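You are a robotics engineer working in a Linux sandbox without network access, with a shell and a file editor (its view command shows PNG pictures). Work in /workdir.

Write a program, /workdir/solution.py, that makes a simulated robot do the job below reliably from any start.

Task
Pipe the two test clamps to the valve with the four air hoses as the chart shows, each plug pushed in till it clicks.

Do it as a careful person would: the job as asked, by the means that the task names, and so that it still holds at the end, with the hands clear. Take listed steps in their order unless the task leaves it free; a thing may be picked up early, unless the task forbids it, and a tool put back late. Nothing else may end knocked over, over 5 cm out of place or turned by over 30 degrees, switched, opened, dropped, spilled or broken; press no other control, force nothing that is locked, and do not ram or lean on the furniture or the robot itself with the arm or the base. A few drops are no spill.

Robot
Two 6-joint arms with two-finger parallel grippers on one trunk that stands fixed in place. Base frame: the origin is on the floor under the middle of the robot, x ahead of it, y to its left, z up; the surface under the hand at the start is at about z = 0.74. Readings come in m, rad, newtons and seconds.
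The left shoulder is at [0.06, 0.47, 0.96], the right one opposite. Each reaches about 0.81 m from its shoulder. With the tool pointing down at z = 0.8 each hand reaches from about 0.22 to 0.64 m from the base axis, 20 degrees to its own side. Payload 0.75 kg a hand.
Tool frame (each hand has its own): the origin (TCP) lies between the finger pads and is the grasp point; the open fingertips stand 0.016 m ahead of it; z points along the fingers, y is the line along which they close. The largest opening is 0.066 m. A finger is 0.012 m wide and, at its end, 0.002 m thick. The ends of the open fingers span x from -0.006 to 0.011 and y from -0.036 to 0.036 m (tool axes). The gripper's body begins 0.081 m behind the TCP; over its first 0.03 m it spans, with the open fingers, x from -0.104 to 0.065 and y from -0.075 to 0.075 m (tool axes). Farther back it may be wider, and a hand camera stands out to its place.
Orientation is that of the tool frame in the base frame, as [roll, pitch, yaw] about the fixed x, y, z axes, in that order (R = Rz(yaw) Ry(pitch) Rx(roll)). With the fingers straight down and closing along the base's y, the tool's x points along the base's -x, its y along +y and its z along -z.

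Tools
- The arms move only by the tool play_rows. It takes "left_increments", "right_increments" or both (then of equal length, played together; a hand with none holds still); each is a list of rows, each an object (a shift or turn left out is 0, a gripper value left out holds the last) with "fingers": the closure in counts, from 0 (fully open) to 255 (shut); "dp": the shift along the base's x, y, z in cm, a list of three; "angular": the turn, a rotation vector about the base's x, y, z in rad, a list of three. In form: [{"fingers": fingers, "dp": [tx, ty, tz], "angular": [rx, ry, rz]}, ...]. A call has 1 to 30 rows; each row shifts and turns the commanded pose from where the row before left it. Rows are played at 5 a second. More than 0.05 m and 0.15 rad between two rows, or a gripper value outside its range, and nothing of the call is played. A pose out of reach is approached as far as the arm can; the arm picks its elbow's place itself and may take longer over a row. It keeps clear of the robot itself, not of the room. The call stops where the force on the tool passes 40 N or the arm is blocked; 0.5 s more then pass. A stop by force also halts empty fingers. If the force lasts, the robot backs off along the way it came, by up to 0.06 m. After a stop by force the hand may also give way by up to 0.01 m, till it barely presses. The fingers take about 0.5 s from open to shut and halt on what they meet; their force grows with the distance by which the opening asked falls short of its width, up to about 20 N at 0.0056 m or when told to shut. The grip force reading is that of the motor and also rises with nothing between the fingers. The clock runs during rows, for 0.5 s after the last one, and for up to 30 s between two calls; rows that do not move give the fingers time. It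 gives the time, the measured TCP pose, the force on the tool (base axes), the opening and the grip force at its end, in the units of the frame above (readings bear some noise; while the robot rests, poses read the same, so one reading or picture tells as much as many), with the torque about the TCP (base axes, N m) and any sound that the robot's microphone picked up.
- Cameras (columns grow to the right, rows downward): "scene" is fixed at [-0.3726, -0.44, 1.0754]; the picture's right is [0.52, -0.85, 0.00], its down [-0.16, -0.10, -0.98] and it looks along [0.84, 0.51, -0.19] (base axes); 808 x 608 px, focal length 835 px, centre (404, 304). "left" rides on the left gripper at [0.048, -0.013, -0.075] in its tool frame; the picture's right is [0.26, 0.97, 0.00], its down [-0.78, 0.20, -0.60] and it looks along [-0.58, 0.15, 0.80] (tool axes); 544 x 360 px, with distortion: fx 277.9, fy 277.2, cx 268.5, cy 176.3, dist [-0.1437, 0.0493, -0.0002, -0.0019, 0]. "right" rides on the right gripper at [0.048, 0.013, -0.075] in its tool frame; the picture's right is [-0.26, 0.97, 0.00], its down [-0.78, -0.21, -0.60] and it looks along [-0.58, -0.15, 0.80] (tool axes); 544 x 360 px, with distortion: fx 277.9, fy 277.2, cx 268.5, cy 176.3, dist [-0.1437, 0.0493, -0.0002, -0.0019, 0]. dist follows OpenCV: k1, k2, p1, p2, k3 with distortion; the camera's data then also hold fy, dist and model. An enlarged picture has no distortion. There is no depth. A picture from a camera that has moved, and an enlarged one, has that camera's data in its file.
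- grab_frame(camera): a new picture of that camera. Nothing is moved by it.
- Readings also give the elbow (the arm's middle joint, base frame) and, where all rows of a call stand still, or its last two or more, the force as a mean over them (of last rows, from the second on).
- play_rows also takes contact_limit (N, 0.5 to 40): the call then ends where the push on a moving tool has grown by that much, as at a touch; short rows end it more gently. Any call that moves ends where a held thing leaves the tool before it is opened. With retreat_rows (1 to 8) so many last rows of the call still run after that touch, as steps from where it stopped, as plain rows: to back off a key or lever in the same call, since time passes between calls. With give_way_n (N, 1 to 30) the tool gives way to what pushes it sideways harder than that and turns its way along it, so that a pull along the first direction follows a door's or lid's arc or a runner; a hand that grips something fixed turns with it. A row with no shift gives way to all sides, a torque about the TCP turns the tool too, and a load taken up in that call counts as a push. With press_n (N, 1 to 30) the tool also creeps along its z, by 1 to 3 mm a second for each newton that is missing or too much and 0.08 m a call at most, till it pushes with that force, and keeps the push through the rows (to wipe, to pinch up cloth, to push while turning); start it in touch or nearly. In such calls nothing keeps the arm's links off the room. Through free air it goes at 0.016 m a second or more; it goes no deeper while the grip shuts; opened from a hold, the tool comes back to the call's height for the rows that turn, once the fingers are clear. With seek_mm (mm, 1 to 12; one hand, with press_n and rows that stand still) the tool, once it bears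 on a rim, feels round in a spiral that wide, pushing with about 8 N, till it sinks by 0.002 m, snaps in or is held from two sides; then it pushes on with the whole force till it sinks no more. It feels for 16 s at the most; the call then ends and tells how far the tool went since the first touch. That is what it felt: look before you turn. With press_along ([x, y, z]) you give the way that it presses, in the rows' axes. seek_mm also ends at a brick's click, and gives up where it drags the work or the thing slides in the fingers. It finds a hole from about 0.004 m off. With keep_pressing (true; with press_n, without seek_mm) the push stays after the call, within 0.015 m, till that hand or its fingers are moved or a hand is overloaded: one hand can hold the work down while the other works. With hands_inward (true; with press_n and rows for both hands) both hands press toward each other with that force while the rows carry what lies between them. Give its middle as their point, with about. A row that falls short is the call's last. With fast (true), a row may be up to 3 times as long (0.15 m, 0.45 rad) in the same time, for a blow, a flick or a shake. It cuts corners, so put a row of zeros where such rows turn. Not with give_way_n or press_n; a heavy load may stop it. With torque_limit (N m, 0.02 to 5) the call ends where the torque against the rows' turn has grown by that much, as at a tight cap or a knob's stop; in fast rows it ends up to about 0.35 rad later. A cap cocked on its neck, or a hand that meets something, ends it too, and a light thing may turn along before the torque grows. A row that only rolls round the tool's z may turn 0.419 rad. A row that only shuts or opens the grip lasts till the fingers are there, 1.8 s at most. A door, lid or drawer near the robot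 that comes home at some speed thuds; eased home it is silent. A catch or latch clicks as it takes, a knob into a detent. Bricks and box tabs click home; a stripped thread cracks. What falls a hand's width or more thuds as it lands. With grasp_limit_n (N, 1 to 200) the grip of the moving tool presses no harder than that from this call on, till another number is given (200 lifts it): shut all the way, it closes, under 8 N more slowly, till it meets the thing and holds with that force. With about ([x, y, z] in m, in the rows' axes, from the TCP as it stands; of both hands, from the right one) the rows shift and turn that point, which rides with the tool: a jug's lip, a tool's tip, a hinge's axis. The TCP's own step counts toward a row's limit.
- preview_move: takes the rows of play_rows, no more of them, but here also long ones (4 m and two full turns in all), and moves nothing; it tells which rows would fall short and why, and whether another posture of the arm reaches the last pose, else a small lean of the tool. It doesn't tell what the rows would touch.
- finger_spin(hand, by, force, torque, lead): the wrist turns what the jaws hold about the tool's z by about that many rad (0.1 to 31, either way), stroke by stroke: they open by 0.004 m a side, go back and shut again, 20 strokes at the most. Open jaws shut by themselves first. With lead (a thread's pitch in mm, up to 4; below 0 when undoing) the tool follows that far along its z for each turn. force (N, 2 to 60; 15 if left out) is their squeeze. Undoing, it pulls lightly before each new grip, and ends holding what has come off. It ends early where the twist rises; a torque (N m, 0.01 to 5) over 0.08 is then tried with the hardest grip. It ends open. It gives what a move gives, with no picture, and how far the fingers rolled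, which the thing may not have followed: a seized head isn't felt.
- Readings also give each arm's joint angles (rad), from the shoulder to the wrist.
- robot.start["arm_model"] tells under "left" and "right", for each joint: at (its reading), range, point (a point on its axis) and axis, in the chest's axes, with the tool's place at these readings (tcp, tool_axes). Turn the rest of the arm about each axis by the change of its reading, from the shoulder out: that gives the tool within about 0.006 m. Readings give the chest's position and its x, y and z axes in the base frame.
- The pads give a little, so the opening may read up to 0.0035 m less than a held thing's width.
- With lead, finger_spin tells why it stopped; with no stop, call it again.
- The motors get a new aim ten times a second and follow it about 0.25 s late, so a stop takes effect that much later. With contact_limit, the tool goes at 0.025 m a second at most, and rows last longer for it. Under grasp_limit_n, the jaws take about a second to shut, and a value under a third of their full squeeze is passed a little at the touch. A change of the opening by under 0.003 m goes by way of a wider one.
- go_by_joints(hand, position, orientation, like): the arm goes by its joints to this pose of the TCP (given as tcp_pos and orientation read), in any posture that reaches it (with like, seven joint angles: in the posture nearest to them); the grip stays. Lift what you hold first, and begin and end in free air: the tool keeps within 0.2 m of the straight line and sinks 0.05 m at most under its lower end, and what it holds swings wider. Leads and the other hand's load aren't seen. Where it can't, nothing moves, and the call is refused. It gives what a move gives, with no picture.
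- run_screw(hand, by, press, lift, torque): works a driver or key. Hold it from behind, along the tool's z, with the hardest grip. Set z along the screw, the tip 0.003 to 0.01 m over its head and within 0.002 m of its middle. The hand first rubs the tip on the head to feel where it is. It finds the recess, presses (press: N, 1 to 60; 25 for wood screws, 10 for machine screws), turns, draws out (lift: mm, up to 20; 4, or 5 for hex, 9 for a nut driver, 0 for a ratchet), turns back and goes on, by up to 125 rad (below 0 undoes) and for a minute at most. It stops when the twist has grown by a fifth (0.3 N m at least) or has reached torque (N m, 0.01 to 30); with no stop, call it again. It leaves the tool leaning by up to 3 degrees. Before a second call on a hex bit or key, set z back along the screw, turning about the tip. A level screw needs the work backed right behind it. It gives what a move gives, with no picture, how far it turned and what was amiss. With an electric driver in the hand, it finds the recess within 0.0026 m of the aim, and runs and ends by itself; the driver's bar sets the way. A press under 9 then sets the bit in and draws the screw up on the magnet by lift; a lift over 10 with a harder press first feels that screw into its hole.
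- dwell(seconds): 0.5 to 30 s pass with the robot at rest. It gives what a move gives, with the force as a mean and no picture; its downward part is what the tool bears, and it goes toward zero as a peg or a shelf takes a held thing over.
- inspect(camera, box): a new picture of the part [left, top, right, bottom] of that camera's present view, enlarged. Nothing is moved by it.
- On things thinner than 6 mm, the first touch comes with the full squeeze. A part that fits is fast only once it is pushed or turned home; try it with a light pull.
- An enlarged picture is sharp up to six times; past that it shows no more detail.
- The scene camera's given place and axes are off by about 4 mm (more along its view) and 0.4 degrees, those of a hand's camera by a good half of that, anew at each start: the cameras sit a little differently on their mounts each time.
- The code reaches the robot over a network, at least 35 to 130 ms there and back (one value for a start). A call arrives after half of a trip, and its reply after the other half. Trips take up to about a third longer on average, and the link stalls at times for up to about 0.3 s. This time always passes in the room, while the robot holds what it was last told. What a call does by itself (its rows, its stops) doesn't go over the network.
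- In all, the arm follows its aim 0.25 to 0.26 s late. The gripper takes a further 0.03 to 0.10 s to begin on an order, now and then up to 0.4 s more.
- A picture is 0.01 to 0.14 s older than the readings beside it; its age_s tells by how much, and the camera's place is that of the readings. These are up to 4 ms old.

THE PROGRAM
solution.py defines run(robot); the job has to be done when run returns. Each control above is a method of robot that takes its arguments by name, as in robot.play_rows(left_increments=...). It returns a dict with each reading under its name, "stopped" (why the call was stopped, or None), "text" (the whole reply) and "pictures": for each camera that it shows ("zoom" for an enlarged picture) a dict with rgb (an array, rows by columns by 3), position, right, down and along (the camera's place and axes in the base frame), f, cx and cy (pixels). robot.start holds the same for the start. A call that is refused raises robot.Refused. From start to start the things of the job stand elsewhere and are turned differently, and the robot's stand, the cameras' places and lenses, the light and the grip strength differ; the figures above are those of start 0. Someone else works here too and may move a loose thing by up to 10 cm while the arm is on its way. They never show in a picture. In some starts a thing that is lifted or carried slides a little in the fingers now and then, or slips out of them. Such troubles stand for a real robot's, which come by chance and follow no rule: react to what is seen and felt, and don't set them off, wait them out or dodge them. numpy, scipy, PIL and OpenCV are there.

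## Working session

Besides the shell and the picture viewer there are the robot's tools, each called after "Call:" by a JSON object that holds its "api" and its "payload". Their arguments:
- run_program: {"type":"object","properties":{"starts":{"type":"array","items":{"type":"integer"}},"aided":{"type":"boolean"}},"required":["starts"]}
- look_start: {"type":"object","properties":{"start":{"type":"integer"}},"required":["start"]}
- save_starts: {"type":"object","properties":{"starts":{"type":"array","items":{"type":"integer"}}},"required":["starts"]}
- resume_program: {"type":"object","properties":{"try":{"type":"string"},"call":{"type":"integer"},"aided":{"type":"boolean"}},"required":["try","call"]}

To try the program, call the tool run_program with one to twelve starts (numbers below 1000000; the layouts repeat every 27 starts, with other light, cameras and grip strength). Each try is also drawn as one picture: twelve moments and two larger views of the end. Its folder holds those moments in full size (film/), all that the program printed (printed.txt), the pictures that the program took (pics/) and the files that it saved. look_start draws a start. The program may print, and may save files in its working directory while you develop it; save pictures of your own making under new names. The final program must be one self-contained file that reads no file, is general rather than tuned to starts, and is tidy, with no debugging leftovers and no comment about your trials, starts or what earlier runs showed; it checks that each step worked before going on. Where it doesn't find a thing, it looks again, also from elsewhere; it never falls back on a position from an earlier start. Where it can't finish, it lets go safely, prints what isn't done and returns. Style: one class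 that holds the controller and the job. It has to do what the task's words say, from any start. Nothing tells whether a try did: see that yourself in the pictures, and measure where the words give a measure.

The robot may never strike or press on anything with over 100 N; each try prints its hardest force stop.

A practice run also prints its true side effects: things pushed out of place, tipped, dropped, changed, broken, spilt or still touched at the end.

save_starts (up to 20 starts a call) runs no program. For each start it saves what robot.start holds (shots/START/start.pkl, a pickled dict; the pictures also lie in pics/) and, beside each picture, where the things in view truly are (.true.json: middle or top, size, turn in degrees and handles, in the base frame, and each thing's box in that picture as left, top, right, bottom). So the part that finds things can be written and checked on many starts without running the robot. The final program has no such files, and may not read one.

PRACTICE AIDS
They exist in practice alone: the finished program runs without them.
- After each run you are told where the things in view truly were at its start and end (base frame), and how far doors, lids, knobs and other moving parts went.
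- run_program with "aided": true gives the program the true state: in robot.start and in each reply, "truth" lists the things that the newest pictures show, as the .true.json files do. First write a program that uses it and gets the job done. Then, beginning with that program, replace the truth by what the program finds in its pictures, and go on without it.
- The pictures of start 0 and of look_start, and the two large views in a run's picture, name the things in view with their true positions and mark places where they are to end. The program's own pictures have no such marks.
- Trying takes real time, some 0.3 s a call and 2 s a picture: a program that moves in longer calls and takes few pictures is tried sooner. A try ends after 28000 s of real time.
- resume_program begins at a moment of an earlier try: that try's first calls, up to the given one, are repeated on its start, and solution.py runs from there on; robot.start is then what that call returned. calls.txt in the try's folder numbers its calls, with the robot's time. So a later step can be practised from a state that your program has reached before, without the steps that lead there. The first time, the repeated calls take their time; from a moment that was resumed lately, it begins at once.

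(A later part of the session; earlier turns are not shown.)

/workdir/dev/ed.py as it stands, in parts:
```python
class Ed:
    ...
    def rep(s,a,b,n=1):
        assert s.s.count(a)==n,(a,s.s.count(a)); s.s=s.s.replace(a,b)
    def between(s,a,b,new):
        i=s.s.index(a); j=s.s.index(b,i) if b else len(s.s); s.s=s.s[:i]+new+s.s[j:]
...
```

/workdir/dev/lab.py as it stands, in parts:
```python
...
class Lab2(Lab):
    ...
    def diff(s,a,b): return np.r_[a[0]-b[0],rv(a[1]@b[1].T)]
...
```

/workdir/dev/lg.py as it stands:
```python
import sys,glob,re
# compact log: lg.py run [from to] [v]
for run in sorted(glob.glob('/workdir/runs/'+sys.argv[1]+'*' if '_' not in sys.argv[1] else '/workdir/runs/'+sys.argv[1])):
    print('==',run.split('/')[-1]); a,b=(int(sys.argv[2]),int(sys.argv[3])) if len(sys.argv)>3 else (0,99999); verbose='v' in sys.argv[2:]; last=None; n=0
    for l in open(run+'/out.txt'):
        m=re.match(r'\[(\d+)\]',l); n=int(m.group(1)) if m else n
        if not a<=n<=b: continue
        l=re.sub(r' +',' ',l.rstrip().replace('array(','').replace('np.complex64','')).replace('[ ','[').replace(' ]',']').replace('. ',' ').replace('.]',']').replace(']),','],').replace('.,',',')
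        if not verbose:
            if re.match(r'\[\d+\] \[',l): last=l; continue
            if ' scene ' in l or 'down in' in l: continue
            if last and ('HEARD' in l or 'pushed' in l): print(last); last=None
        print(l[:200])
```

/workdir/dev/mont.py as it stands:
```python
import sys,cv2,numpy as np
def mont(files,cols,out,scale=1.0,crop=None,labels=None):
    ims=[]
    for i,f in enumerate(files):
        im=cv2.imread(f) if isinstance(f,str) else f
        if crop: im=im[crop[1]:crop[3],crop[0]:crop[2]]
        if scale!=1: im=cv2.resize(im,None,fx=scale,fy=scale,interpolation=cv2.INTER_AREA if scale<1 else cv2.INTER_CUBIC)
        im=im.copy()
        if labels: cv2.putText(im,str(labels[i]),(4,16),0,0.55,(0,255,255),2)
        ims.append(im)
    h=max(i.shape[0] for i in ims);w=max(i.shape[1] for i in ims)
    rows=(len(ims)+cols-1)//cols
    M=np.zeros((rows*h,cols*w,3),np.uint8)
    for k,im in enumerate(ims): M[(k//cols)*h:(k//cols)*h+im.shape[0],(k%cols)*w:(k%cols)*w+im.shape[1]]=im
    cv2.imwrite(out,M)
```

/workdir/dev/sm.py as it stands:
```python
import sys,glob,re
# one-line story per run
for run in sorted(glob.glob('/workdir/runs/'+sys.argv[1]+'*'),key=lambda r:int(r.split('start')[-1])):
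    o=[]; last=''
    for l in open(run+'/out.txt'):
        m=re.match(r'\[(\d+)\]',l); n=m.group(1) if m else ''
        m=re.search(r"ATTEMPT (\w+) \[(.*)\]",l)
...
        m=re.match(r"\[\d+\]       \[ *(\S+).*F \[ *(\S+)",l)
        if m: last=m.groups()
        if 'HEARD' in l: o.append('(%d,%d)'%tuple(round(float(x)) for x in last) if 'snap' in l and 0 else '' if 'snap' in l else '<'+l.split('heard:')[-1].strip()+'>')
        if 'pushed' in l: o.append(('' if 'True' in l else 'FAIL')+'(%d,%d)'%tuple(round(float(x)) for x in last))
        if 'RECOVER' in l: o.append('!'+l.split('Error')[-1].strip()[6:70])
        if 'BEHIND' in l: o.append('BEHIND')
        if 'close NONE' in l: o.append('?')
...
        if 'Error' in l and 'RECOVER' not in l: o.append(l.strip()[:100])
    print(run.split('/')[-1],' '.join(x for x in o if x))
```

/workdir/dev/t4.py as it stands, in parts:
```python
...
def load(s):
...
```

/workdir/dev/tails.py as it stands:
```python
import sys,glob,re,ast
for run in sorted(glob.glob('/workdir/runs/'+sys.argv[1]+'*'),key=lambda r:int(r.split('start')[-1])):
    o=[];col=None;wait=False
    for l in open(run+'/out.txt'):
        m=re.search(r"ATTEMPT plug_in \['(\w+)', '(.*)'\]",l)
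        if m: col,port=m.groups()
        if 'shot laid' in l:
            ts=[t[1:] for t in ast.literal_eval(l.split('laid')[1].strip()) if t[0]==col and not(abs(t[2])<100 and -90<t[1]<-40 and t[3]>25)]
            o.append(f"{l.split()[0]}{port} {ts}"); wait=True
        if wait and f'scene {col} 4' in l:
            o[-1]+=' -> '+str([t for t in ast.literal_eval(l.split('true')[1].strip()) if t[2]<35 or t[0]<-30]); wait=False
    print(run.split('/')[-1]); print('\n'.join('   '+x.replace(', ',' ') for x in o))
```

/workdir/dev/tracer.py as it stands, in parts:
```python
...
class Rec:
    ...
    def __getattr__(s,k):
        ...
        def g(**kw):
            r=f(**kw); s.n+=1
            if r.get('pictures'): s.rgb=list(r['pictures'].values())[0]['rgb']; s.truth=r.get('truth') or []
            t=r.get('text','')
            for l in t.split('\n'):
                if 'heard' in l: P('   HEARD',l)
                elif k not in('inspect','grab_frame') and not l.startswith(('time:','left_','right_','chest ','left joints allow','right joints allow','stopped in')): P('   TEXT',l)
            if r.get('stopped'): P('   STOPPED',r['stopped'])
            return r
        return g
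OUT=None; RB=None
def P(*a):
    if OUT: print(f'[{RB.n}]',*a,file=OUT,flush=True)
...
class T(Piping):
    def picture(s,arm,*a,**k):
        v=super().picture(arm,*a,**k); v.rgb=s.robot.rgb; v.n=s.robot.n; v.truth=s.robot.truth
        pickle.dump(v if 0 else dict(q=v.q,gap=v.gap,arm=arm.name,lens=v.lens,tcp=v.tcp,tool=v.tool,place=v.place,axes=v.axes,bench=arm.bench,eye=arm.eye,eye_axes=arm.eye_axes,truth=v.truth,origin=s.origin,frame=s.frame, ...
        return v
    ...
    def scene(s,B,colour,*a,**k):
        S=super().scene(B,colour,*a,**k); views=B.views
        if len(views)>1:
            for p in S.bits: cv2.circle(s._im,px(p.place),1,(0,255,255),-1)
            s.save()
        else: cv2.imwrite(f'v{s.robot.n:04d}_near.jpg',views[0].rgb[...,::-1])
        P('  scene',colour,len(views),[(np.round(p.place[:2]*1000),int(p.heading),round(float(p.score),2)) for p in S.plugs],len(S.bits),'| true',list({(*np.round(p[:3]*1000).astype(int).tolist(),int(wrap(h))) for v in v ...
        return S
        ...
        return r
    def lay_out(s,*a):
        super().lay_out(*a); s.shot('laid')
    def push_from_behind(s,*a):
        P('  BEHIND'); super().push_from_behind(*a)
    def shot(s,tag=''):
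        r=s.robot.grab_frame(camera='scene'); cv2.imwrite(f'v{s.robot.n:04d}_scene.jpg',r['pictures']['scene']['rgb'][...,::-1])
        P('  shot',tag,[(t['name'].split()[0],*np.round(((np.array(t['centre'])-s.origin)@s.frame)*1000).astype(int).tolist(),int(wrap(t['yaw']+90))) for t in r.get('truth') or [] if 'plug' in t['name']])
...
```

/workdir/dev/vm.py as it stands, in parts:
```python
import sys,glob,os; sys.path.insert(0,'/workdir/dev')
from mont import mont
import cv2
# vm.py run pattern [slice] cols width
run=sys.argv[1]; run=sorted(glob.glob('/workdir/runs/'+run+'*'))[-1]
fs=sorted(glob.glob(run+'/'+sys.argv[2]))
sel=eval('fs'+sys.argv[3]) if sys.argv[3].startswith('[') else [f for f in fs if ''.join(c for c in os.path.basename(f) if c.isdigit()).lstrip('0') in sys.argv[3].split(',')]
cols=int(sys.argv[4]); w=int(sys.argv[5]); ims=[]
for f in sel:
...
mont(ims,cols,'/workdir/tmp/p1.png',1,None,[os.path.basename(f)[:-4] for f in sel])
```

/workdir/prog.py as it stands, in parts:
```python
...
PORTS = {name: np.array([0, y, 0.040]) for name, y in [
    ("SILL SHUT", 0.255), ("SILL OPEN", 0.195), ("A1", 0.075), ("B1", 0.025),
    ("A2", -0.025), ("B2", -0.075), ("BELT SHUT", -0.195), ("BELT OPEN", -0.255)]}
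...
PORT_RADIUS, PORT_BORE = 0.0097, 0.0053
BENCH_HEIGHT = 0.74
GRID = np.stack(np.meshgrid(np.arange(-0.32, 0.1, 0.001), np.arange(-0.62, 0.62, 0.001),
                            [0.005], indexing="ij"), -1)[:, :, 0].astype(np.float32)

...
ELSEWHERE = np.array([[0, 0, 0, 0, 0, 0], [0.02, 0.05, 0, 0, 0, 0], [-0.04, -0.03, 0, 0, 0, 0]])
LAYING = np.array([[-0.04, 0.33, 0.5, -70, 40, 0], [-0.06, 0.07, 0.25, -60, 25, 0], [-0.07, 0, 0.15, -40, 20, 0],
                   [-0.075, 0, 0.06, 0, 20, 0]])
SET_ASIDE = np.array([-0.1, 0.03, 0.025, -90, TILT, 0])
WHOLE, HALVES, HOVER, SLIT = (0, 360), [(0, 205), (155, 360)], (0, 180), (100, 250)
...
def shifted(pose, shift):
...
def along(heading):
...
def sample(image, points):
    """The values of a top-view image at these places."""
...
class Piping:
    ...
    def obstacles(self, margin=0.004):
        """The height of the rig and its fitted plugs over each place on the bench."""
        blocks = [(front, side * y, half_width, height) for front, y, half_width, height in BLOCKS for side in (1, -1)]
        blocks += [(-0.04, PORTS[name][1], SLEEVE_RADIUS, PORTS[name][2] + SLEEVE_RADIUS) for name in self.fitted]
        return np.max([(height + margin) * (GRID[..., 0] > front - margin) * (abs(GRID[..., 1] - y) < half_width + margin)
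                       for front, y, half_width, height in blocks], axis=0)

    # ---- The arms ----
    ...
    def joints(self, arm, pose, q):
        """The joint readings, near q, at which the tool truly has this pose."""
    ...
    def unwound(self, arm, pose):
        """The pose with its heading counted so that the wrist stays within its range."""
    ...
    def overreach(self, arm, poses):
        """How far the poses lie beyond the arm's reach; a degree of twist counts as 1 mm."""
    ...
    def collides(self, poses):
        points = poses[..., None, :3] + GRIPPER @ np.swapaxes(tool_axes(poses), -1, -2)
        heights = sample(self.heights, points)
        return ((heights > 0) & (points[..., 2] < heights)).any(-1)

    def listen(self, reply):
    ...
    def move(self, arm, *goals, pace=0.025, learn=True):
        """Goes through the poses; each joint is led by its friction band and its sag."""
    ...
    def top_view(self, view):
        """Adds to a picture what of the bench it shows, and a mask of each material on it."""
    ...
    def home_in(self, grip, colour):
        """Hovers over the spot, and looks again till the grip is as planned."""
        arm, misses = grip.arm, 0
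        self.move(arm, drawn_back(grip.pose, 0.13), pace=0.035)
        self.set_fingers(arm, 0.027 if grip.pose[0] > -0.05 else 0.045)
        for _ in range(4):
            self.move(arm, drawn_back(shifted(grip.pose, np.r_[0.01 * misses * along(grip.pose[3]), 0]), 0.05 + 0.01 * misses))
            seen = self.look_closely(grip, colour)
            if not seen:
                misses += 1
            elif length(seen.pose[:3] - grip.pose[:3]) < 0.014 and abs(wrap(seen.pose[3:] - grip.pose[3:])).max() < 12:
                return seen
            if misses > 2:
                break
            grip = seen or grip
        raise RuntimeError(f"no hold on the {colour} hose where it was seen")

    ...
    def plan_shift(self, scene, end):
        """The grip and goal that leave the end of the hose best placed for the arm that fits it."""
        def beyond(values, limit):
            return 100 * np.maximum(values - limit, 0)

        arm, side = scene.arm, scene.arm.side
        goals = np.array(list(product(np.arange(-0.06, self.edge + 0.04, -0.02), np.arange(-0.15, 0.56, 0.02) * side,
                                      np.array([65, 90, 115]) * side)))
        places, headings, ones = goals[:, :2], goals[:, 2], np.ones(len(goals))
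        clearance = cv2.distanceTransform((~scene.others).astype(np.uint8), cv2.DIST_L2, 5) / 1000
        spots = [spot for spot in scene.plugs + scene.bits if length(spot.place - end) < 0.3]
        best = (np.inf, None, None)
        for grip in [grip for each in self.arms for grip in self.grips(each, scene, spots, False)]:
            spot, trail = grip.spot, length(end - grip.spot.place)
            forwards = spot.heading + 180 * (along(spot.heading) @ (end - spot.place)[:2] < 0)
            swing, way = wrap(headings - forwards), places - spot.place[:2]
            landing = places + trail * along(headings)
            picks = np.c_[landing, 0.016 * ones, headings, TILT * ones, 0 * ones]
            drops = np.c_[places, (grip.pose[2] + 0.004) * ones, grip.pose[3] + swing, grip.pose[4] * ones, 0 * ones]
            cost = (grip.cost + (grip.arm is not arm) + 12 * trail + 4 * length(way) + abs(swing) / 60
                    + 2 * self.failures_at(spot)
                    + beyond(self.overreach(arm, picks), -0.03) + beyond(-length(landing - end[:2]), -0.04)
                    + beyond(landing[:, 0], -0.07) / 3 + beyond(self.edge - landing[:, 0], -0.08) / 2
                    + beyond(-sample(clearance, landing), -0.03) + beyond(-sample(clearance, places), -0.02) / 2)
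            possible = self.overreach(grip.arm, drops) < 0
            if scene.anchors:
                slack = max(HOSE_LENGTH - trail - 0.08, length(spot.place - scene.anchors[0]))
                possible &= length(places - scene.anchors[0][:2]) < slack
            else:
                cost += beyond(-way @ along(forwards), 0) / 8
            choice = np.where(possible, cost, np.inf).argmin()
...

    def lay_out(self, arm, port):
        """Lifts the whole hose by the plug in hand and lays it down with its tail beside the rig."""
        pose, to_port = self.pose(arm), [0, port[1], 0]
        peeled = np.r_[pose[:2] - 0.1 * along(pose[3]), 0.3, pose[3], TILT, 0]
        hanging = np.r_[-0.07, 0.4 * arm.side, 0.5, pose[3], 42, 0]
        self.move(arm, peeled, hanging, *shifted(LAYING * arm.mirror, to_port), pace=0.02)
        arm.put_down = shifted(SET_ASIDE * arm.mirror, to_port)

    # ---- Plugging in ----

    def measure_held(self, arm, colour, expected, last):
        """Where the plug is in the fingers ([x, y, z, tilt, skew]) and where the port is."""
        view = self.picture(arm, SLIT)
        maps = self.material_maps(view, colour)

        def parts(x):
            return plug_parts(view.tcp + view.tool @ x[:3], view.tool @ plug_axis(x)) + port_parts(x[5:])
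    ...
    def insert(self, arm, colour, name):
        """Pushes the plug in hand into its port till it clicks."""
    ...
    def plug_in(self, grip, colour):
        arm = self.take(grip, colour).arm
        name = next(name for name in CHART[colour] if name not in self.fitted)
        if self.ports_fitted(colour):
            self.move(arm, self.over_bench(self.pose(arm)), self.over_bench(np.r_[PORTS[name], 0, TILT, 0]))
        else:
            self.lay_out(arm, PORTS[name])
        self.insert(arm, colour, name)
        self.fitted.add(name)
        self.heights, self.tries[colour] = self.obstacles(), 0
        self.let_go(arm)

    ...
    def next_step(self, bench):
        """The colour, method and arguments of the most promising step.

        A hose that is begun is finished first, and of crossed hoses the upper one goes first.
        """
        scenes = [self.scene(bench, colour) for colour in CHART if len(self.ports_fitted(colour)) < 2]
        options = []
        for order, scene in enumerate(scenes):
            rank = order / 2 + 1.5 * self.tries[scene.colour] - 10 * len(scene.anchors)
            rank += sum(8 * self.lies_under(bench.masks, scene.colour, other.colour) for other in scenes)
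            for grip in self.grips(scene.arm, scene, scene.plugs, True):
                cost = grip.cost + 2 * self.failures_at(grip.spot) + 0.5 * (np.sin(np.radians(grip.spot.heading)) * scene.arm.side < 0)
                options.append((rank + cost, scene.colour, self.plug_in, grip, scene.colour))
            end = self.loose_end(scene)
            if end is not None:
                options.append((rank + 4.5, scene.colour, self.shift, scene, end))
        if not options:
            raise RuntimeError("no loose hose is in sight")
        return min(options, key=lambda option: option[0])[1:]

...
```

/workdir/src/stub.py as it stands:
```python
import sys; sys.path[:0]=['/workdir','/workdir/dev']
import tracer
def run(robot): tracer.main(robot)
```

```bash
cd /workdir && cp prog.py src/prog_034.py && python3 - <<'EOF'
import pickle,cv2,numpy as np,sys,glob
sys.path.insert(0,'dev')
from mont import mont
ims=[]
for r in ('025_start0','025_start5'):
  fs=sorted(glob.glob(f'runs/{r}/view*.pkl'))
  for f in fs:
    d=pickle.load(open(f,'rb'))
    if d['place'][2]>0.45 and len(ims)<(4 if r[-1]=='0' else 8) and int(f[-8:-4])>28: ims.append(d['rgb'][...,::-1].copy())
print(ims[0].shape)
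mont([cv2.resize(i,None,fx=.6,fy=.6) for i in ims],4,'tmp/p1.png',1)
EOF
cat dev/ed.py; python3 dev/tails.py 2>/dev/null | tail -30; ls runs/025_start3 runs/025_start4 runs/025_start1 runs/025_start2| grep snap | tr '\n' ' '
```

```text
(358, 544, 3)
class Ed:
    def __init__(s,f='/workdir/prog.py'): s.f=f; s.s=open(f).read()
    def rep(s,a,b,n=1):
        assert s.s.count(a)==n,(a,s.s.count(a)); s.s=s.s.replace(a,b)
    def between(s,a,b,new):
        i=s.s.index(a); j=s.s.index(b,i) if b else len(s.s); s.s=s.s[:i]+new+s.s[j:]
    def __enter__(s): return s
    def __exit__(s,t,*a):
        if t is None: open(s.f,'w').write(s.s)
snap1015.pkl snap1046.pkl snap1076.pkl snap1106.pkl snap1135.pkl snap1166.pkl snap136.pkl snap253.pkl snap28.pkl snap315.pkl snap374.pkl snap455.pkl snap483.pkl snap516.pkl snap546.pkl snap573.pkl snap602.pkl snap630.pkl snap659.pkl snap690.pkl snap717.pkl snap746.pkl snap791.pkl snap82.pkl snap835.pkl snap865.pkl snap896.pkl snap926.pkl snap957.pkl snap987.pkl snap141.pkl snap198.pkl snap249.pkl snap28.pkl snap331.pkl snap387.pkl snap414.pkl snap533.pkl snap667.pkl snap790.pkl snap796.pkl snap802.pkl snap808.pkl snap814.pkl snap820.pkl snap826.pkl snap832.pkl snap838.pkl snap844.pkl snap850.pkl snap856.pkl snap86.pkl snap862.pkl snap868.pkl snap874.pkl snap880.pkl snap886.pkl snap892.pkl snap898.pkl snap904.pkl snap140.pkl snap162.pkl snap196.pkl snap253.pkl snap28.pkl snap325.pkl snap355.pkl snap377.pkl snap399.pkl snap419.pkl snap451.pkl snap479.pkl snap503.pkl snap556.pkl snap584.pkl snap610.pkl snap666.pkl snap86.pkl snap102.pkl snap174.pkl snap248.pkl snap28.pkl snap296.pkl snap322.pkl snap376.pkl snap426.pkl snap453.pkl snap495.pkl snap551.pkl 
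```

View /workdir/tmp/p1.png

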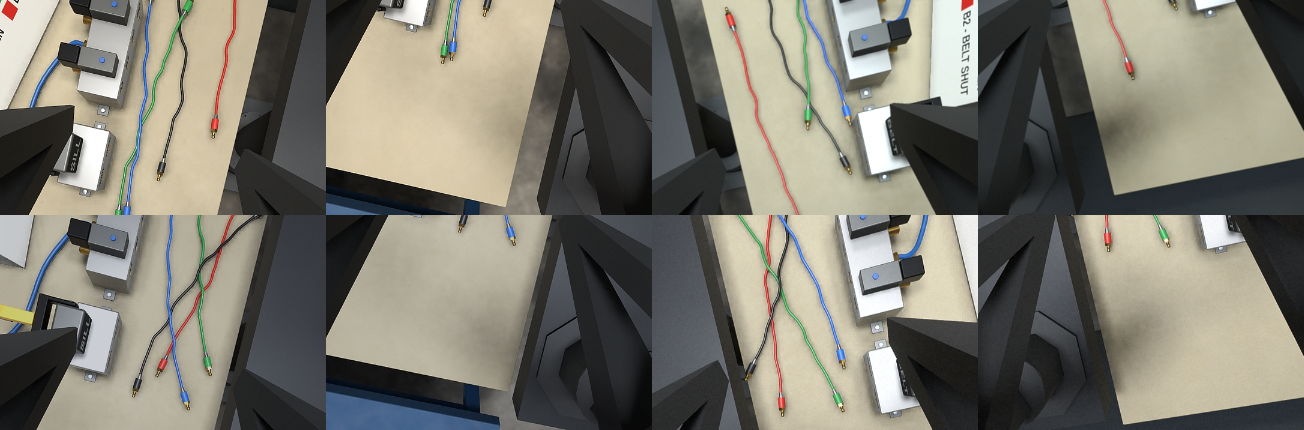

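```bash
cd /workdir/dev && python3 - <<'EOF'
from ed import Ed
with Ed() as e:
    e.rep('''BENCH_HEIGHT = 0.74
''','''BENCH_HEIGHT = 0.74
STAND_FRONT, STAND_HEIGHT = 0.2, 0.09
''')
    e.between('LAYING = np','SET_ASIDE =','''LOOKOUT = np.array([-0.2, 0.2, 0.45, 90, -52, 0])
DRAWING = np.array([[-0.1, 0.5, 0.08, 90, 30, 0], [-0.09, 0.6, 0.22, 90, 50, 0], [-0.07, 0.6, 0.38, 90, 62, 0]])
HANGING = np.array([-0.04, 0.43, 0.5, 90, 42, 0])
LAYING = np.array([[-0.03, 0.38, 0.5, -85, 40, 0], [-0.035, 0.32, 0.45, -85, 40, 0], [-0.05, 0.19, 0.36, -80, 32, 0],
                   [-0.06, 0.08, 0.24, -65, 25, 0], [-0.07, 0.01, 0.14, -40, 20, 0], [-0.075, 0, 0.06, 0, 20, 0]])
''')
    e.rep('''        return np.max([(height + margin) * (GRID[..., 0] > front - margin) * (abs(GRID[..., 1] - y) < half_width + margin)
                       for front, y, half_width, height in blocks], axis=0)
''','''        return np.max([(height + margin) * (GRID[..., 0] > front - margin) * (abs(GRID[..., 1] - y) < half_width + margin)
                       for front, y, half_width, height in blocks], axis=0)
''')
    e.rep('''        heights = sample(self.heights, points)
''','''        heights = np.maximum(sample(self.heights, points), STAND_HEIGHT * (points[..., 0] < STAND_FRONT - self.origin[0]))
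''')
    e.rep('''np.arange(-0.06, self.edge + 0.04, -0.02), np.arange''','''np.arange(-0.06, nearest - 0.04, -0.02), np.arange''')
    e.rep('''        arm, side = scene.arm, scene.arm.side
''','''        arm, side = scene.arm, scene.arm.side
        nearest = max(self.edge + 0.08, STAND_FRONT + 0.1 - self.origin[0])
''')
    e.rep('beyond(self.edge - landing[:, 0], -0.08) / 2','beyond(-landing[:, 0], -nearest) / 2')
    e.between('    def lay_out','    # ---- Plugging in','''    def lay_out(self, arm, port):
        """Lifts the whole hose by the plug in hand and lays it down with its tail beside the rig."""
        pose, to_port = self.pose(arm), [0, port[1], 0]
        if pose[3] * arm.side > 0:
            lifting = [way for way in DRAWING * arm.mirror if (way[1] - pose[1]) * arm.side > 0] + [HANGING * arm.mirror]
        else:
            lifting = [np.r_[pose[:2] - 0.1 * along(pose[3]), 0.3, pose[3], 45, 0]]
        laying = shifted(LAYING * arm.mirror, to_port)
        self.move(arm, *lifting, laying[0], pace=0.02)
        self.listen(self.robot.dwell(seconds=3))
        self.move(arm, *laying[1:], pace=0.02)
        arm.put_down = shifted(SET_ASIDE * arm.mirror, to_port)

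''')
with Ed('/workdir/dev/tracer.py') as e:
    e.rep('''        super().lay_out(*a); s.shot('laid')''','''        super().lay_out(*a); s.shot('laid')
    def recover(s,*a):
        super().recover(*a); s._setbacks=getattr(s,'_setbacks',0)+1
        if s._setbacks>=CAP: raise SystemError('cap')''')
    e.rep("OUT=None; RB=None","OUT=None; RB=None; CAP=5")
EOF
cd /workdir && python3 - <<'EOF'
import sys,pickle; sys.path[:0]=['.','dev']
from prog import *
np.set_printoptions(precision=2,suppress=True,linewidth=200)
for run,sn in (('025_start0',349),('025_start5',28)):
    C=Piping.__new__(Piping); C.__dict__.update(pickle.load(open(f'runs/{run}/snap{sn}.pkl','rb')))
    for arm in C.arms:
        q=arm.q; print(run,arm.name,C.origin)
        path=[np.array([-.1,.3,.06,90,20,0])]+list(DRAWING)+[HANGING]+list(shifted(LAYING,[0,.025,0]))
        last=C.pose(arm)
        for p in path:
            p=C.unwound(arm,p*arm.mirror); qs=[]
            for w in np.linspace(last,p,20): q=C.joints(arm,w,q); qs.append(q)
            last=p; print(p,q,'maxstep',abs(np.diff(qs,axis=0)).max().round(2),'over',C.overreach(arm,p).round(3),((np.array(qs)<arm.limits[0])|(np.array(qs)>arm.limits[1])).any(0).astype(int))
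        q=arm.q; p=LOOKOUT*arm.mirror
        for w in np.linspace(C.pose(arm),p,20): q=C.joints(arm,w,q)
        print('look',q,C.overreach(arm,p))
EOF
```

```text
025_start0 left [0.48 0.01 0.74]
[-0.1   0.3   0.06 90.   20.    0.  ] [ 0.6   0.46  1.9  -0.31  1.03  2.44] maxstep 0.11 over -0.024 [0 0 0 0 0 0]
[-0.1   0.5   0.08 90.   30.    0.  ] [ 0.17  0.3   2.18 -0.65  0.92  2.29] maxstep 0.03 over -0.049 [0 0 0 0 0 0]
[-0.09  0.6   0.22 90.   50.    0.  ] [ 0.03  0.08  2.07 -0.91  1.26  2.1 ] maxstep 0.02 over -0.057 [0 0 0 0 0 0]
[-0.07  0.6   0.38 90.   62.    0.  ] [ 0.09 -0.    1.73 -1.04  1.62  1.79] maxstep 0.02 over -0.054 [0 0 0 0 0 0]
[-0.04  0.43  0.5  90.   42.    0.  ] [ 0.39  0.42  0.52 -0.92  2.31  1.39] maxstep 0.15 over 0.023 [0 0 0 0 1 0]
[ -0.03   0.41   0.5  -85.    40.     0.  ] [-0.2   0.25  0.76  0.83  2.06 -1.22] maxstep 0.22 over 0.006 [0 0 0 0 1 0]
[ -0.04   0.35   0.45 -85.    40.     0.  ] [-0.05  0.11  1.15  0.74  1.79 -1.29] maxstep 0.03 over -0.038 [0 0 0 0 0 0]
[ -0.05   0.21   0.36 -80.    32.     0.  ] [ 0.36  0.08  1.44  0.51  1.35 -1.03] maxstep 0.03 over -0.083 [0 0 0 0 0 0]
[ -0.06   0.11   0.24 -65.    25.     0.  ] [ 0.69  0.28  1.53  0.24  0.96 -0.48] maxstep 0.03 over -0.099 [0 0 0 0 0 0]
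[ -0.07   0.04   0.14 -40.    20.     0.  ] [ 0.89  0.56  1.4  -0.07  0.86  0.29] maxstep 0.04 over -0.076 [0 0 0 0 0 0]
[-0.07  0.03  0.06 -0.   20.    0.  ] [ 0.98  0.79  1.27 -0.34  0.94  1.24] maxstep 0.05 over -0.055 [0 0 0 0 0 0]
look [ 0.42 -0.36  1.76  0.85  1.36  2.02] -0.03484018652456706
025_start0 right [0.48 0.01 0.74]
[ -0.1   -0.3    0.06 -90.    20.    -0.  ] [ 0.65  0.49  1.87 -0.33  1.03  2.36] maxstep 0.09 over -0.023 [0 0 0 0 0 0]
[ -0.1   -0.5    0.08 -90.    30.    -0.  ] [ 0.23  0.31  2.17 -0.67  0.91  2.22] maxstep 0.03 over -0.046 [0 0 0 0 0 0]
[ -0.09  -0.6    0.22 -90.    50.    -0.  ] [ 0.09  0.08  2.08 -0.93  1.27  2.03] maxstep 0.02 over -0.055 [0 0 0 0 0 0]
[ -0.07  -0.6    0.38 -90.    62.    -0.  ] [ 0.15  0.    1.72 -1.07  1.63  1.72] maxstep 0.02 over -0.051 [0 0 0 0 0 0]
[ -0.04  -0.43   0.5  -90.    42.    -0.  ] [ 0.44  0.47  0.44 -0.99  2.33  1.28] maxstep 0.18 over 0.026 [0 0 0 0 1 0]
[-0.03 -0.41  0.5  85.   40.   -0.  ] [-0.15  0.24  0.79  0.78  2.01 -1.3 ] maxstep 0.24 over 0.004 [0 0 0 0 1 0]
[-0.04 -0.35  0.45 85.   40.   -0.  ] [ 0.01  0.11  1.16  0.7   1.74 -1.36] maxstep 0.03 over -0.039 [0 0 0 0 0 0]
[-0.05 -0.21  0.36 80.   32.   -0.  ] [ 0.42  0.1   1.42  0.46  1.31 -1.08] maxstep 0.03 over -0.08 [0 0 0 0 0 0]
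[-0.06 -0.11  0.24 65.   25.   -0.  ] [ 0.74  0.31  1.48  0.19  0.95 -0.54] maxstep 0.03 over -0.091 [0 0 0 0 0 0]
[-0.07 -0.04  0.14 40.   20.   -0.  ] [ 0.93  0.6   1.33 -0.11  0.87  0.22] maxstep 0.04 over -0.065 [0 0 0 0 0 0]
[-0.07 -0.03  0.06  0.   20.   -0.  ] [ 1.02  0.84  1.19 -0.37  0.96  1.14] maxstep 0.05 over -0.043 [0 0 0 0 0 0]
look [ 0.5  -0.33  1.74  0.79  1.3   1.96] -0.0314729445463735
025_start5 left [ 0.44 -0.04  0.74]
[-0.1   0.3   0.06 90.   20.    0.  ] [ 0.8   0.47  1.9  -0.34  1.08  2.54] maxstep 0.08 over -0.015 [0 0 0 0 0 0]
[-0.1   0.5   0.08 90.   30.    0.  ] [ 0.39  0.24  2.28 -0.68  0.97  2.42] maxstep 0.03 over -0.038 [0 0 0 0 0 0]
[-0.09  0.6   0.22 90.   50.    0.  ] [ 0.23 -0.02  2.2  -0.94  1.38  2.19] maxstep 0.03 over -0.047 [0 0 0 0 0 0]
[-0.07  0.6   0.38 90.   62.    0.  ] [ 0.29 -0.11  1.84 -1.09  1.77  1.86] maxstep 0.02 over -0.044 [0 0 0 0 0 0]
[-0.04  0.43  0.5  90.   42.    0.  ] [ 0.58  0.31  0.7  -0.97  2.39  1.56] maxstep 0.11 over 0.011 [0 0 0 0 1 0]
[ -0.03   0.41   0.5  -85.    40.     0.  ] [-0.05  0.04  1.06  0.69  1.95 -1.24] maxstep 0.23 over -0.027 [0 0 0 0 1 0]
[ -0.04   0.35   0.45 -85.    40.     0.  ] [ 0.13 -0.04  1.34  0.62  1.69 -1.24] maxstep 0.02 over -0.068 [0 0 0 0 0 0]
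[ -0.05   0.21   0.36 -80.    32.     0.  ] [ 0.57  0.02  1.51  0.37  1.28 -0.9 ] maxstep 0.03 over -0.098 [0 0 0 0 0 0]
[ -0.06   0.11   0.24 -65.    25.     0.  ] [ 0.88  0.3   1.5   0.08  0.96 -0.33] maxstep 0.03 over -0.097 [0 0 0 0 0 0]
[ -0.07   0.04   0.14 -40.    20.     0.  ] [ 1.05  0.62  1.3  -0.21  0.93  0.42] maxstep 0.04 over -0.061 [0 0 0 0 0 0]
[-0.07  0.03  0.06 -0.   20.    0.  ] [ 1.14  0.87  1.11 -0.43  1.07  1.3 ] maxstep 0.05 over -0.034 [0 0 0 0 0 0]
look [ 0.73 -0.39  1.78  0.65  1.2   2.2 ] -0.01912080003943163
025_start5 right [ 0.44 -0.04  0.74]
[ -0.1   -0.3    0.06 -90.    20.    -0.  ] [ 0.63  0.36  2.12 -0.41  0.94  2.44] maxstep 0.09 over -0.025 [0 0 0 0 0 0]
[ -0.1   -0.5    0.08 -90.    30.    -0.  ] [ 0.12  0.21  2.35 -0.81  0.84  2.27] maxstep 0.03 over -0.054 [0 0 0 0 0 0]
[ -0.09  -0.6    0.22 -90.    50.    -0.  ] [-0.04 -0.02  2.23 -1.04  1.18  2.04] maxstep 0.02 over -0.064 [0 0 0 0 0 0]
[ -0.07  -0.6    0.38 -90.    62.    -0.  ] [ 0.03 -0.13  1.89 -1.13  1.53  1.74] maxstep 0.02 over -0.059 [0 0 0 0 0 0]
[ -0.04  -0.43   0.5  -90.    42.    -0.  ] [ 0.39  0.15  0.95 -0.89  2.19  1.49] maxstep 0.08 over -0.011 [0 0 0 0 1 0]
[-0.03 -0.41  0.5  85.   40.   -0.  ] [-0.28  0.12  0.98  0.75  2.1  -1.39] maxstep 0.23 over -0.014 [0 0 0 0 1 0]
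[-0.04 -0.35  0.45 85.   40.   -0.  ] [-0.11 -0.02  1.33  0.68  1.84 -1.43] maxstep 0.02 over -0.057 [0 0 0 0 1 0]
[-0.05 -0.21  0.36 80.   32.   -0.  ] [ 0.35 -0.08  1.65  0.45  1.36 -1.12] maxstep 0.03 over -0.089 [0 0 0 0 0 0]
[-0.06 -0.11  0.24 65.   25.   -0.  ] [ 0.73  0.12  1.77  0.19  0.91 -0.54] maxstep 0.04 over -0.126 [0 0 0 0 0 0]
[-0.07 -0.04  0.14 40.   20.   -0.  ] [ 0.95  0.42  1.67 -0.16  0.76  0.31] maxstep 0.05 over -0.126 [0 0 0 0 0 0]
[-0.07 -0.03  0.06  0.   20.   -0.  ] [ 1.05  0.65  1.56 -0.46  0.83  1.31] maxstep 0.06 over -0.091 [0 0 0 0 0 0]
look [ 0.39 -0.51  1.89  0.8   1.45  1.97] -0.0388651295654291
```

```bash
cd /workdir && cut -c1-200 runs/032_start3/out.txt | head -20; python3 dev/lg.py 025_start3 145 166 | cut -c1-200; python3 - <<'EOF'
import pickle
d=pickle.load(open('/workdir/runs/025_start3/snap162.pkl','rb')) if 0 else None
EOF
ls runs/032_start3; for r in 1 2 4; do python3 dev/sm.py 025 | grep start$r | cut -c1-900; done
```

```text
[162] [-46.  295.9 398.8 -67.   34.9  -1.4]
[165] [-75.4  75.2 149.  -39.8  18.8   0.5] [] 204.4
[167] [-75.4  75.2 149.  -39.8  18.8   0.5] [] 205.5
[170] [-77.6  75.4 102.9 -19.6  18.8   0.8] [(-296, 129, -250, 167, 1)] 207.8
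[172] [-77.6  75.4 102.9 -19.6  18.8   0.8] [(-296, 129, -251, 167, 1)] 208.9
[175] [-75.4  76.2  59.9  -0.2  19.2  -0.1] [(-311, 137, -262, 165, 2)] 211.2
[177] [-75.4  76.2  59.9  -0.2  19.2  -0.1] [(-312, 137, -262, 165, 2)] 212.3
[177] END fitted 2 t 210.0 real 28
== 025_start3
[145] ATTEMPT plug_in ['blue', 'A1']
[145] take left 0.0075 [-75 324.6 17.1 92 20 0] cost 0.0
[149] close [-79.5 319.4 17.1 91.1 20 0] open 25 cost 0.0
[160] taken err [0.1 -1 2.8 -0 -0.1 -0.3] gap 13.7 grip 22.9
[164] shot laid [('blue', -71, 79, 45, 0), ('blue', -337, 97, -260, -165), ('black', -112, 136, 7, 94), ('black', -68, -339, 7, -87), ('green', -30, 271, 8, 88), ('green', -38, -205, 8, -91), ('red', 
calls.txt
film
film.png
out.txt
pics
printed.txt
solution.py
v0164_scene.jpg
v0166_scene.jpg
v0169_scene.jpg
v0171_scene.jpg
v0174_scene.jpg
v0176_scene.jpg
025_start1 32:B1 (15,-3) 87:SILLOPEN (15,0) 141:B2 FAIL(-2,-1) FAIL(-2,3) FAIL(-2,1) FAIL(-2,3) !red plug does not click into B2') 259:A1 (15,0) 320:SILLSHUT (16,-2) 379:B2 FAIL(1,0) (15,-1) 460:~red !right fingers do not hold what they should') 490:~red !right arm was stopped: stopped in row 30 (right hand): the force 523:~red !right fingers do not hold what they should') 553:BELTSHUT !right fingers do not hold what they should') 579:~green 607:~red !right fingers do not hold what they should') 637:~red !right fingers do not hold what they should') 666:~red !right fingers do not hold what they should') 696:~red !right fingers do not hold what they should') 723:~red !right fingers do not hold what they should') 753:A2 !green plug has shifted in the fingers') 797:A2 !green plug has shifted in the fingers') <thud> <thud, thud> 841:~red !right fingers do not hold what they should') 872:~red
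025_start2 32:B1 (15,-5) 91:SILLOPEN (15,4) 146:B2 (14,1) 203:BELTSHUT (14,-5) 254:A1 FAIL(1,5) (16,1) 336:SILLSHUT (16,0) 392:~green 419:A2 FAIL(-2,1) FAIL(0,2) FAIL(-3,4) FAIL(-1,-3) !green plug does not click into A2') 539:A2 FAIL(-5,3) FAIL(-4,5) FAIL(-4,2) FAIL(-5,3) !green plug does not click into A2') 673:A2 FAIL(-3,2) FAIL(-4,5) FAIL(-2,4) FAIL(-3,-3) !green plug does not click into A2') <thud, thud, thud> <thud> !oose hose is in sight') !oose hose is in sight') !oose hose is in sight') !oose hose is in sight') !oose hose is in sight') !oose hose is in sight') !oose hose is in sight') !oose hose is in sight') !oose hose is in sight') !oose hose is in sight') !oose hose is in sight') !oose hose is in sight') !oose hose is in sight') !oose hose is in sight') !oose hose is in sight') !oose hose is in sight') !oose hose is in sight') !oose hose is in sight') !oose hose is in sight') 
025_start4 32:B2 FAIL(0,-2) (14,-1) 107:BELTSHUT FAIL(0,2) (13,0) 179:A1 FAIL(3,-4) (15,4) 253:SILLSHUT (13,-1) 301:~black 327:B1 (13,-5) 381:SILLOPEN (12,-3) 431:~green 458:A2 !green plug has shifted in the fingers') 501:A2 (13,-7) 556:BELTOPEN (13,-3) END fitted 8 t 728.5 real 1211
```

```bash
cd /workdir && grep -n -B7 -A1 "thud" runs/025_start2/out.txt | cut -c1-230 | head -30; grep -n -B9 -A1 "thud" runs/025_start1/out.txt | cut -c1-230 | head -30; python3 dev/vm.py 025_start2 'v*top.png' '[6:12]' 2 700
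```

```text
393-[782]       [-1.7 -7.7 -7.1 -0.7 -0.7 -1.1] F [-10.   -8.2   2.5] gap 13.5 tip [  0.5  -9.5 -10.   -1. ]
394-[783]       [-1.7 -7.6 -7.1 -0.6 -0.8 -1.1] F [-11.5  -6.2   1.1] gap 13.5 tip [  0.5  -9.5 -10.   -1. ]
395-[784]       [-1.2 -7.3 -7.2 -0.8 -1.2 -1.2] F [-18.8  -9.2   3.2] gap 13.5 tip [  0.5  -8.5 -10.   -1. ]
396-[785]       [-2.9 -8.8 -8.1 -1.  -1.7 -1.8] F [-3.2 -2.5  0.8] gap 13.5 tip [ -0.5 -11.  -11.   -2. ]
397-[785]   pushed False -1.2 bias [0.  0.7 0.9]
398-[785]   RECOVER RuntimeError('the green plug does not click into A2')
399-[786]   let go right [-103.   -59.3   23.2   90.8   19.6    3. ] gap 13.5
400:[790]    HEARD heard: thud, thud, thud
401-[790] ROUND t 885 fitted 6
402:[791]    HEARD heard: thud
403-[796]   scene green 4 [] 0 | true [(-590, -192, -687, -17), (-145, -128, -733, -151)]
672-[828]    TEXT stops so far: 1, the hardest at 40 N
673-[829]    TEXT stops so far: 1, the hardest at 40 N
674-[830]    TEXT stops so far: 1, the hardest at 40 N
675-[830]   RECOVER RuntimeError('the green plug has shifted in the fingers')
676-[831]    TEXT stops so far: 1, the hardest at 40 N
677-[831]   let go right [-99.8 -55.5  28.3  90.5  19.2   1.1] gap 13.7
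678-[832]    TEXT stops so far: 1, the hardest at 40 N
679-[833]    TEXT stops so far: 1, the hardest at 40 N
680-[834]    TEXT stops so far: 1, the hardest at 40 N
681:[835]    HEARD heard: thud
682-[835]    TEXT stops so far: 1, the hardest at 40 N
683-[835] ROUND t 982 fitted 5
684:[836]    HEARD heard: thud, thud
685-[836]    TEXT stops so far: 1, the hardest at 40 N
```

View /workdir/tmp/p1.png

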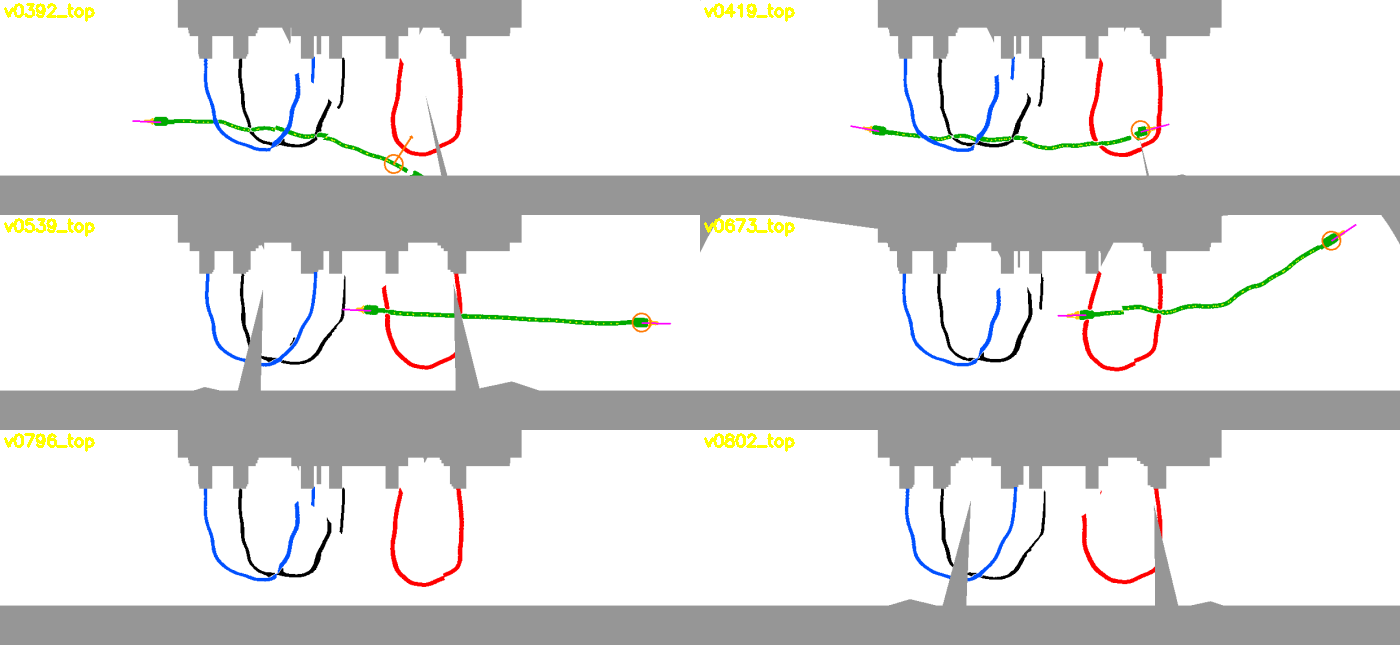

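```bash
cd /workdir/dev && python3 - <<'EOF'
from ed import Ed
with Ed() as e:
    e.rep('HANGING = np.array([-0.04, 0.43, 0.5, 90, 42, 0])','HANGING = np.array([-0.04, 0.45, 0.5, 90, 55, 0])')
    e.between('    def lay_out','    # ---- Plugging in','''    def lay_out(self, arm, port):
        """Lifts the whole hose by the plug in hand and lays it down with its tail beside the rig.

        A hose that trails towards the middle is first drawn out from under the others.
        """
        pose, to_port = self.pose(arm), [0, port[1], 0]
        if pose[3] * arm.side > 30:
            lifting = [way for way in DRAWING * arm.mirror if (way[1] - pose[1]) * arm.side > 0] + [HANGING * arm.mirror]
        else:
            lifting = [np.r_[pose[:2] - 0.1 * along(pose[3]), 0.3, pose[3], 45, 0]]
        laying = shifted(LAYING * arm.mirror, to_port)
        self.move(arm, *lifting, laying[0], pace=0.02)
        self.listen(self.robot.dwell(seconds=3))
        self.move(arm, *laying[1:], pace=0.02)
        arm.put_down = shifted(SET_ASIDE * arm.mirror, to_port)

    def hangs_over(self, arm, colour):
        """Whether the hose in hand runs over the bench's edge, as the other hand sees it."""
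        other = self.arms[arm.side > 0]
        self.move(other, LOOKOUT * other.mirror, pace=0.035)
        hose = self.top_view(self.picture(other, HOVER)).masks[colour]
        return (hose & (GRID[..., 0] < self.edge + 0.02) & (GRID[..., 1] * arm.side > -0.1)).sum() > 50

''')
    e.rep('''            self.lay_out(arm, PORTS[name])
        self.insert''','''            for _ in range(4):
                self.lay_out(arm, PORTS[name])
                if not self.hangs_over(arm, colour):
                    break
        self.insert''')
    e.rep('''+ 0.5 * (np.sin(np.radians(grip.spot.heading)) * scene.arm.side < 0)''','''+ 1.5 * (grip.spot.heading * scene.arm.side < 0)''')
with Ed('/workdir/dev/tracer.py') as e:
    e.rep('''    def recover(s,*a):''','''    def hangs_over(s,*a):
        r=super().hangs_over(*a); cv2.imwrite(f'v{s.robot.n:04d}_look.jpg',s.robot.rgb[...,::-1]); P('  HANGS' if r else '  tail fine'); return r
    def recover(s,*a):''')
    e.rep("if 'heard' in l: P","if l.startswith('stops so far'): continue\n                if 'heard' in l: P")
EOF
cd /workdir && cp src/stub.py solution.py; cat dev/sm.py
```

```text
import sys,glob,re
# one-line story per run
for run in sorted(glob.glob('/workdir/runs/'+sys.argv[1]+'*'),key=lambda r:int(r.split('start')[-1])):
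    o=[]; last=''
    for l in open(run+'/out.txt'):
        m=re.match(r'\[(\d+)\]',l); n=m.group(1) if m else ''
        m=re.search(r"ATTEMPT (\w+) \[(.*)\]",l)
        if m: a=m.group(2).replace("'",'').split(', '); o.append(f"{n}:"+('~'+a[0] if m.group(1)=='shift' else a[-1].replace(' ','')))
        m=re.match(r"\[\d+\]       \[ *(\S+).*F \[ *(\S+)",l)
        if m: last=m.groups()
        if 'HEARD' in l: o.append('(%d,%d)'%tuple(round(float(x)) for x in last) if 'snap' in l and 0 else '' if 'snap' in l else '<'+l.split('heard:')[-1].strip()+'>')
        if 'pushed' in l: o.append(('' if 'True' in l else 'FAIL')+'(%d,%d)'%tuple(round(float(x)) for x in last))
        if 'RECOVER' in l: o.append('!'+l.split('Error')[-1].strip()[6:70])
        if 'BEHIND' in l: o.append('BEHIND')
        if 'close NONE' in l: o.append('?')
        if 'END' in l: o.append(l.split(']')[-1].strip())
        if 'Error' in l and 'RECOVER' not in l: o.append(l.strip()[:100])
    print(run.split('/')[-1],' '.join(x for x in o if x))
```

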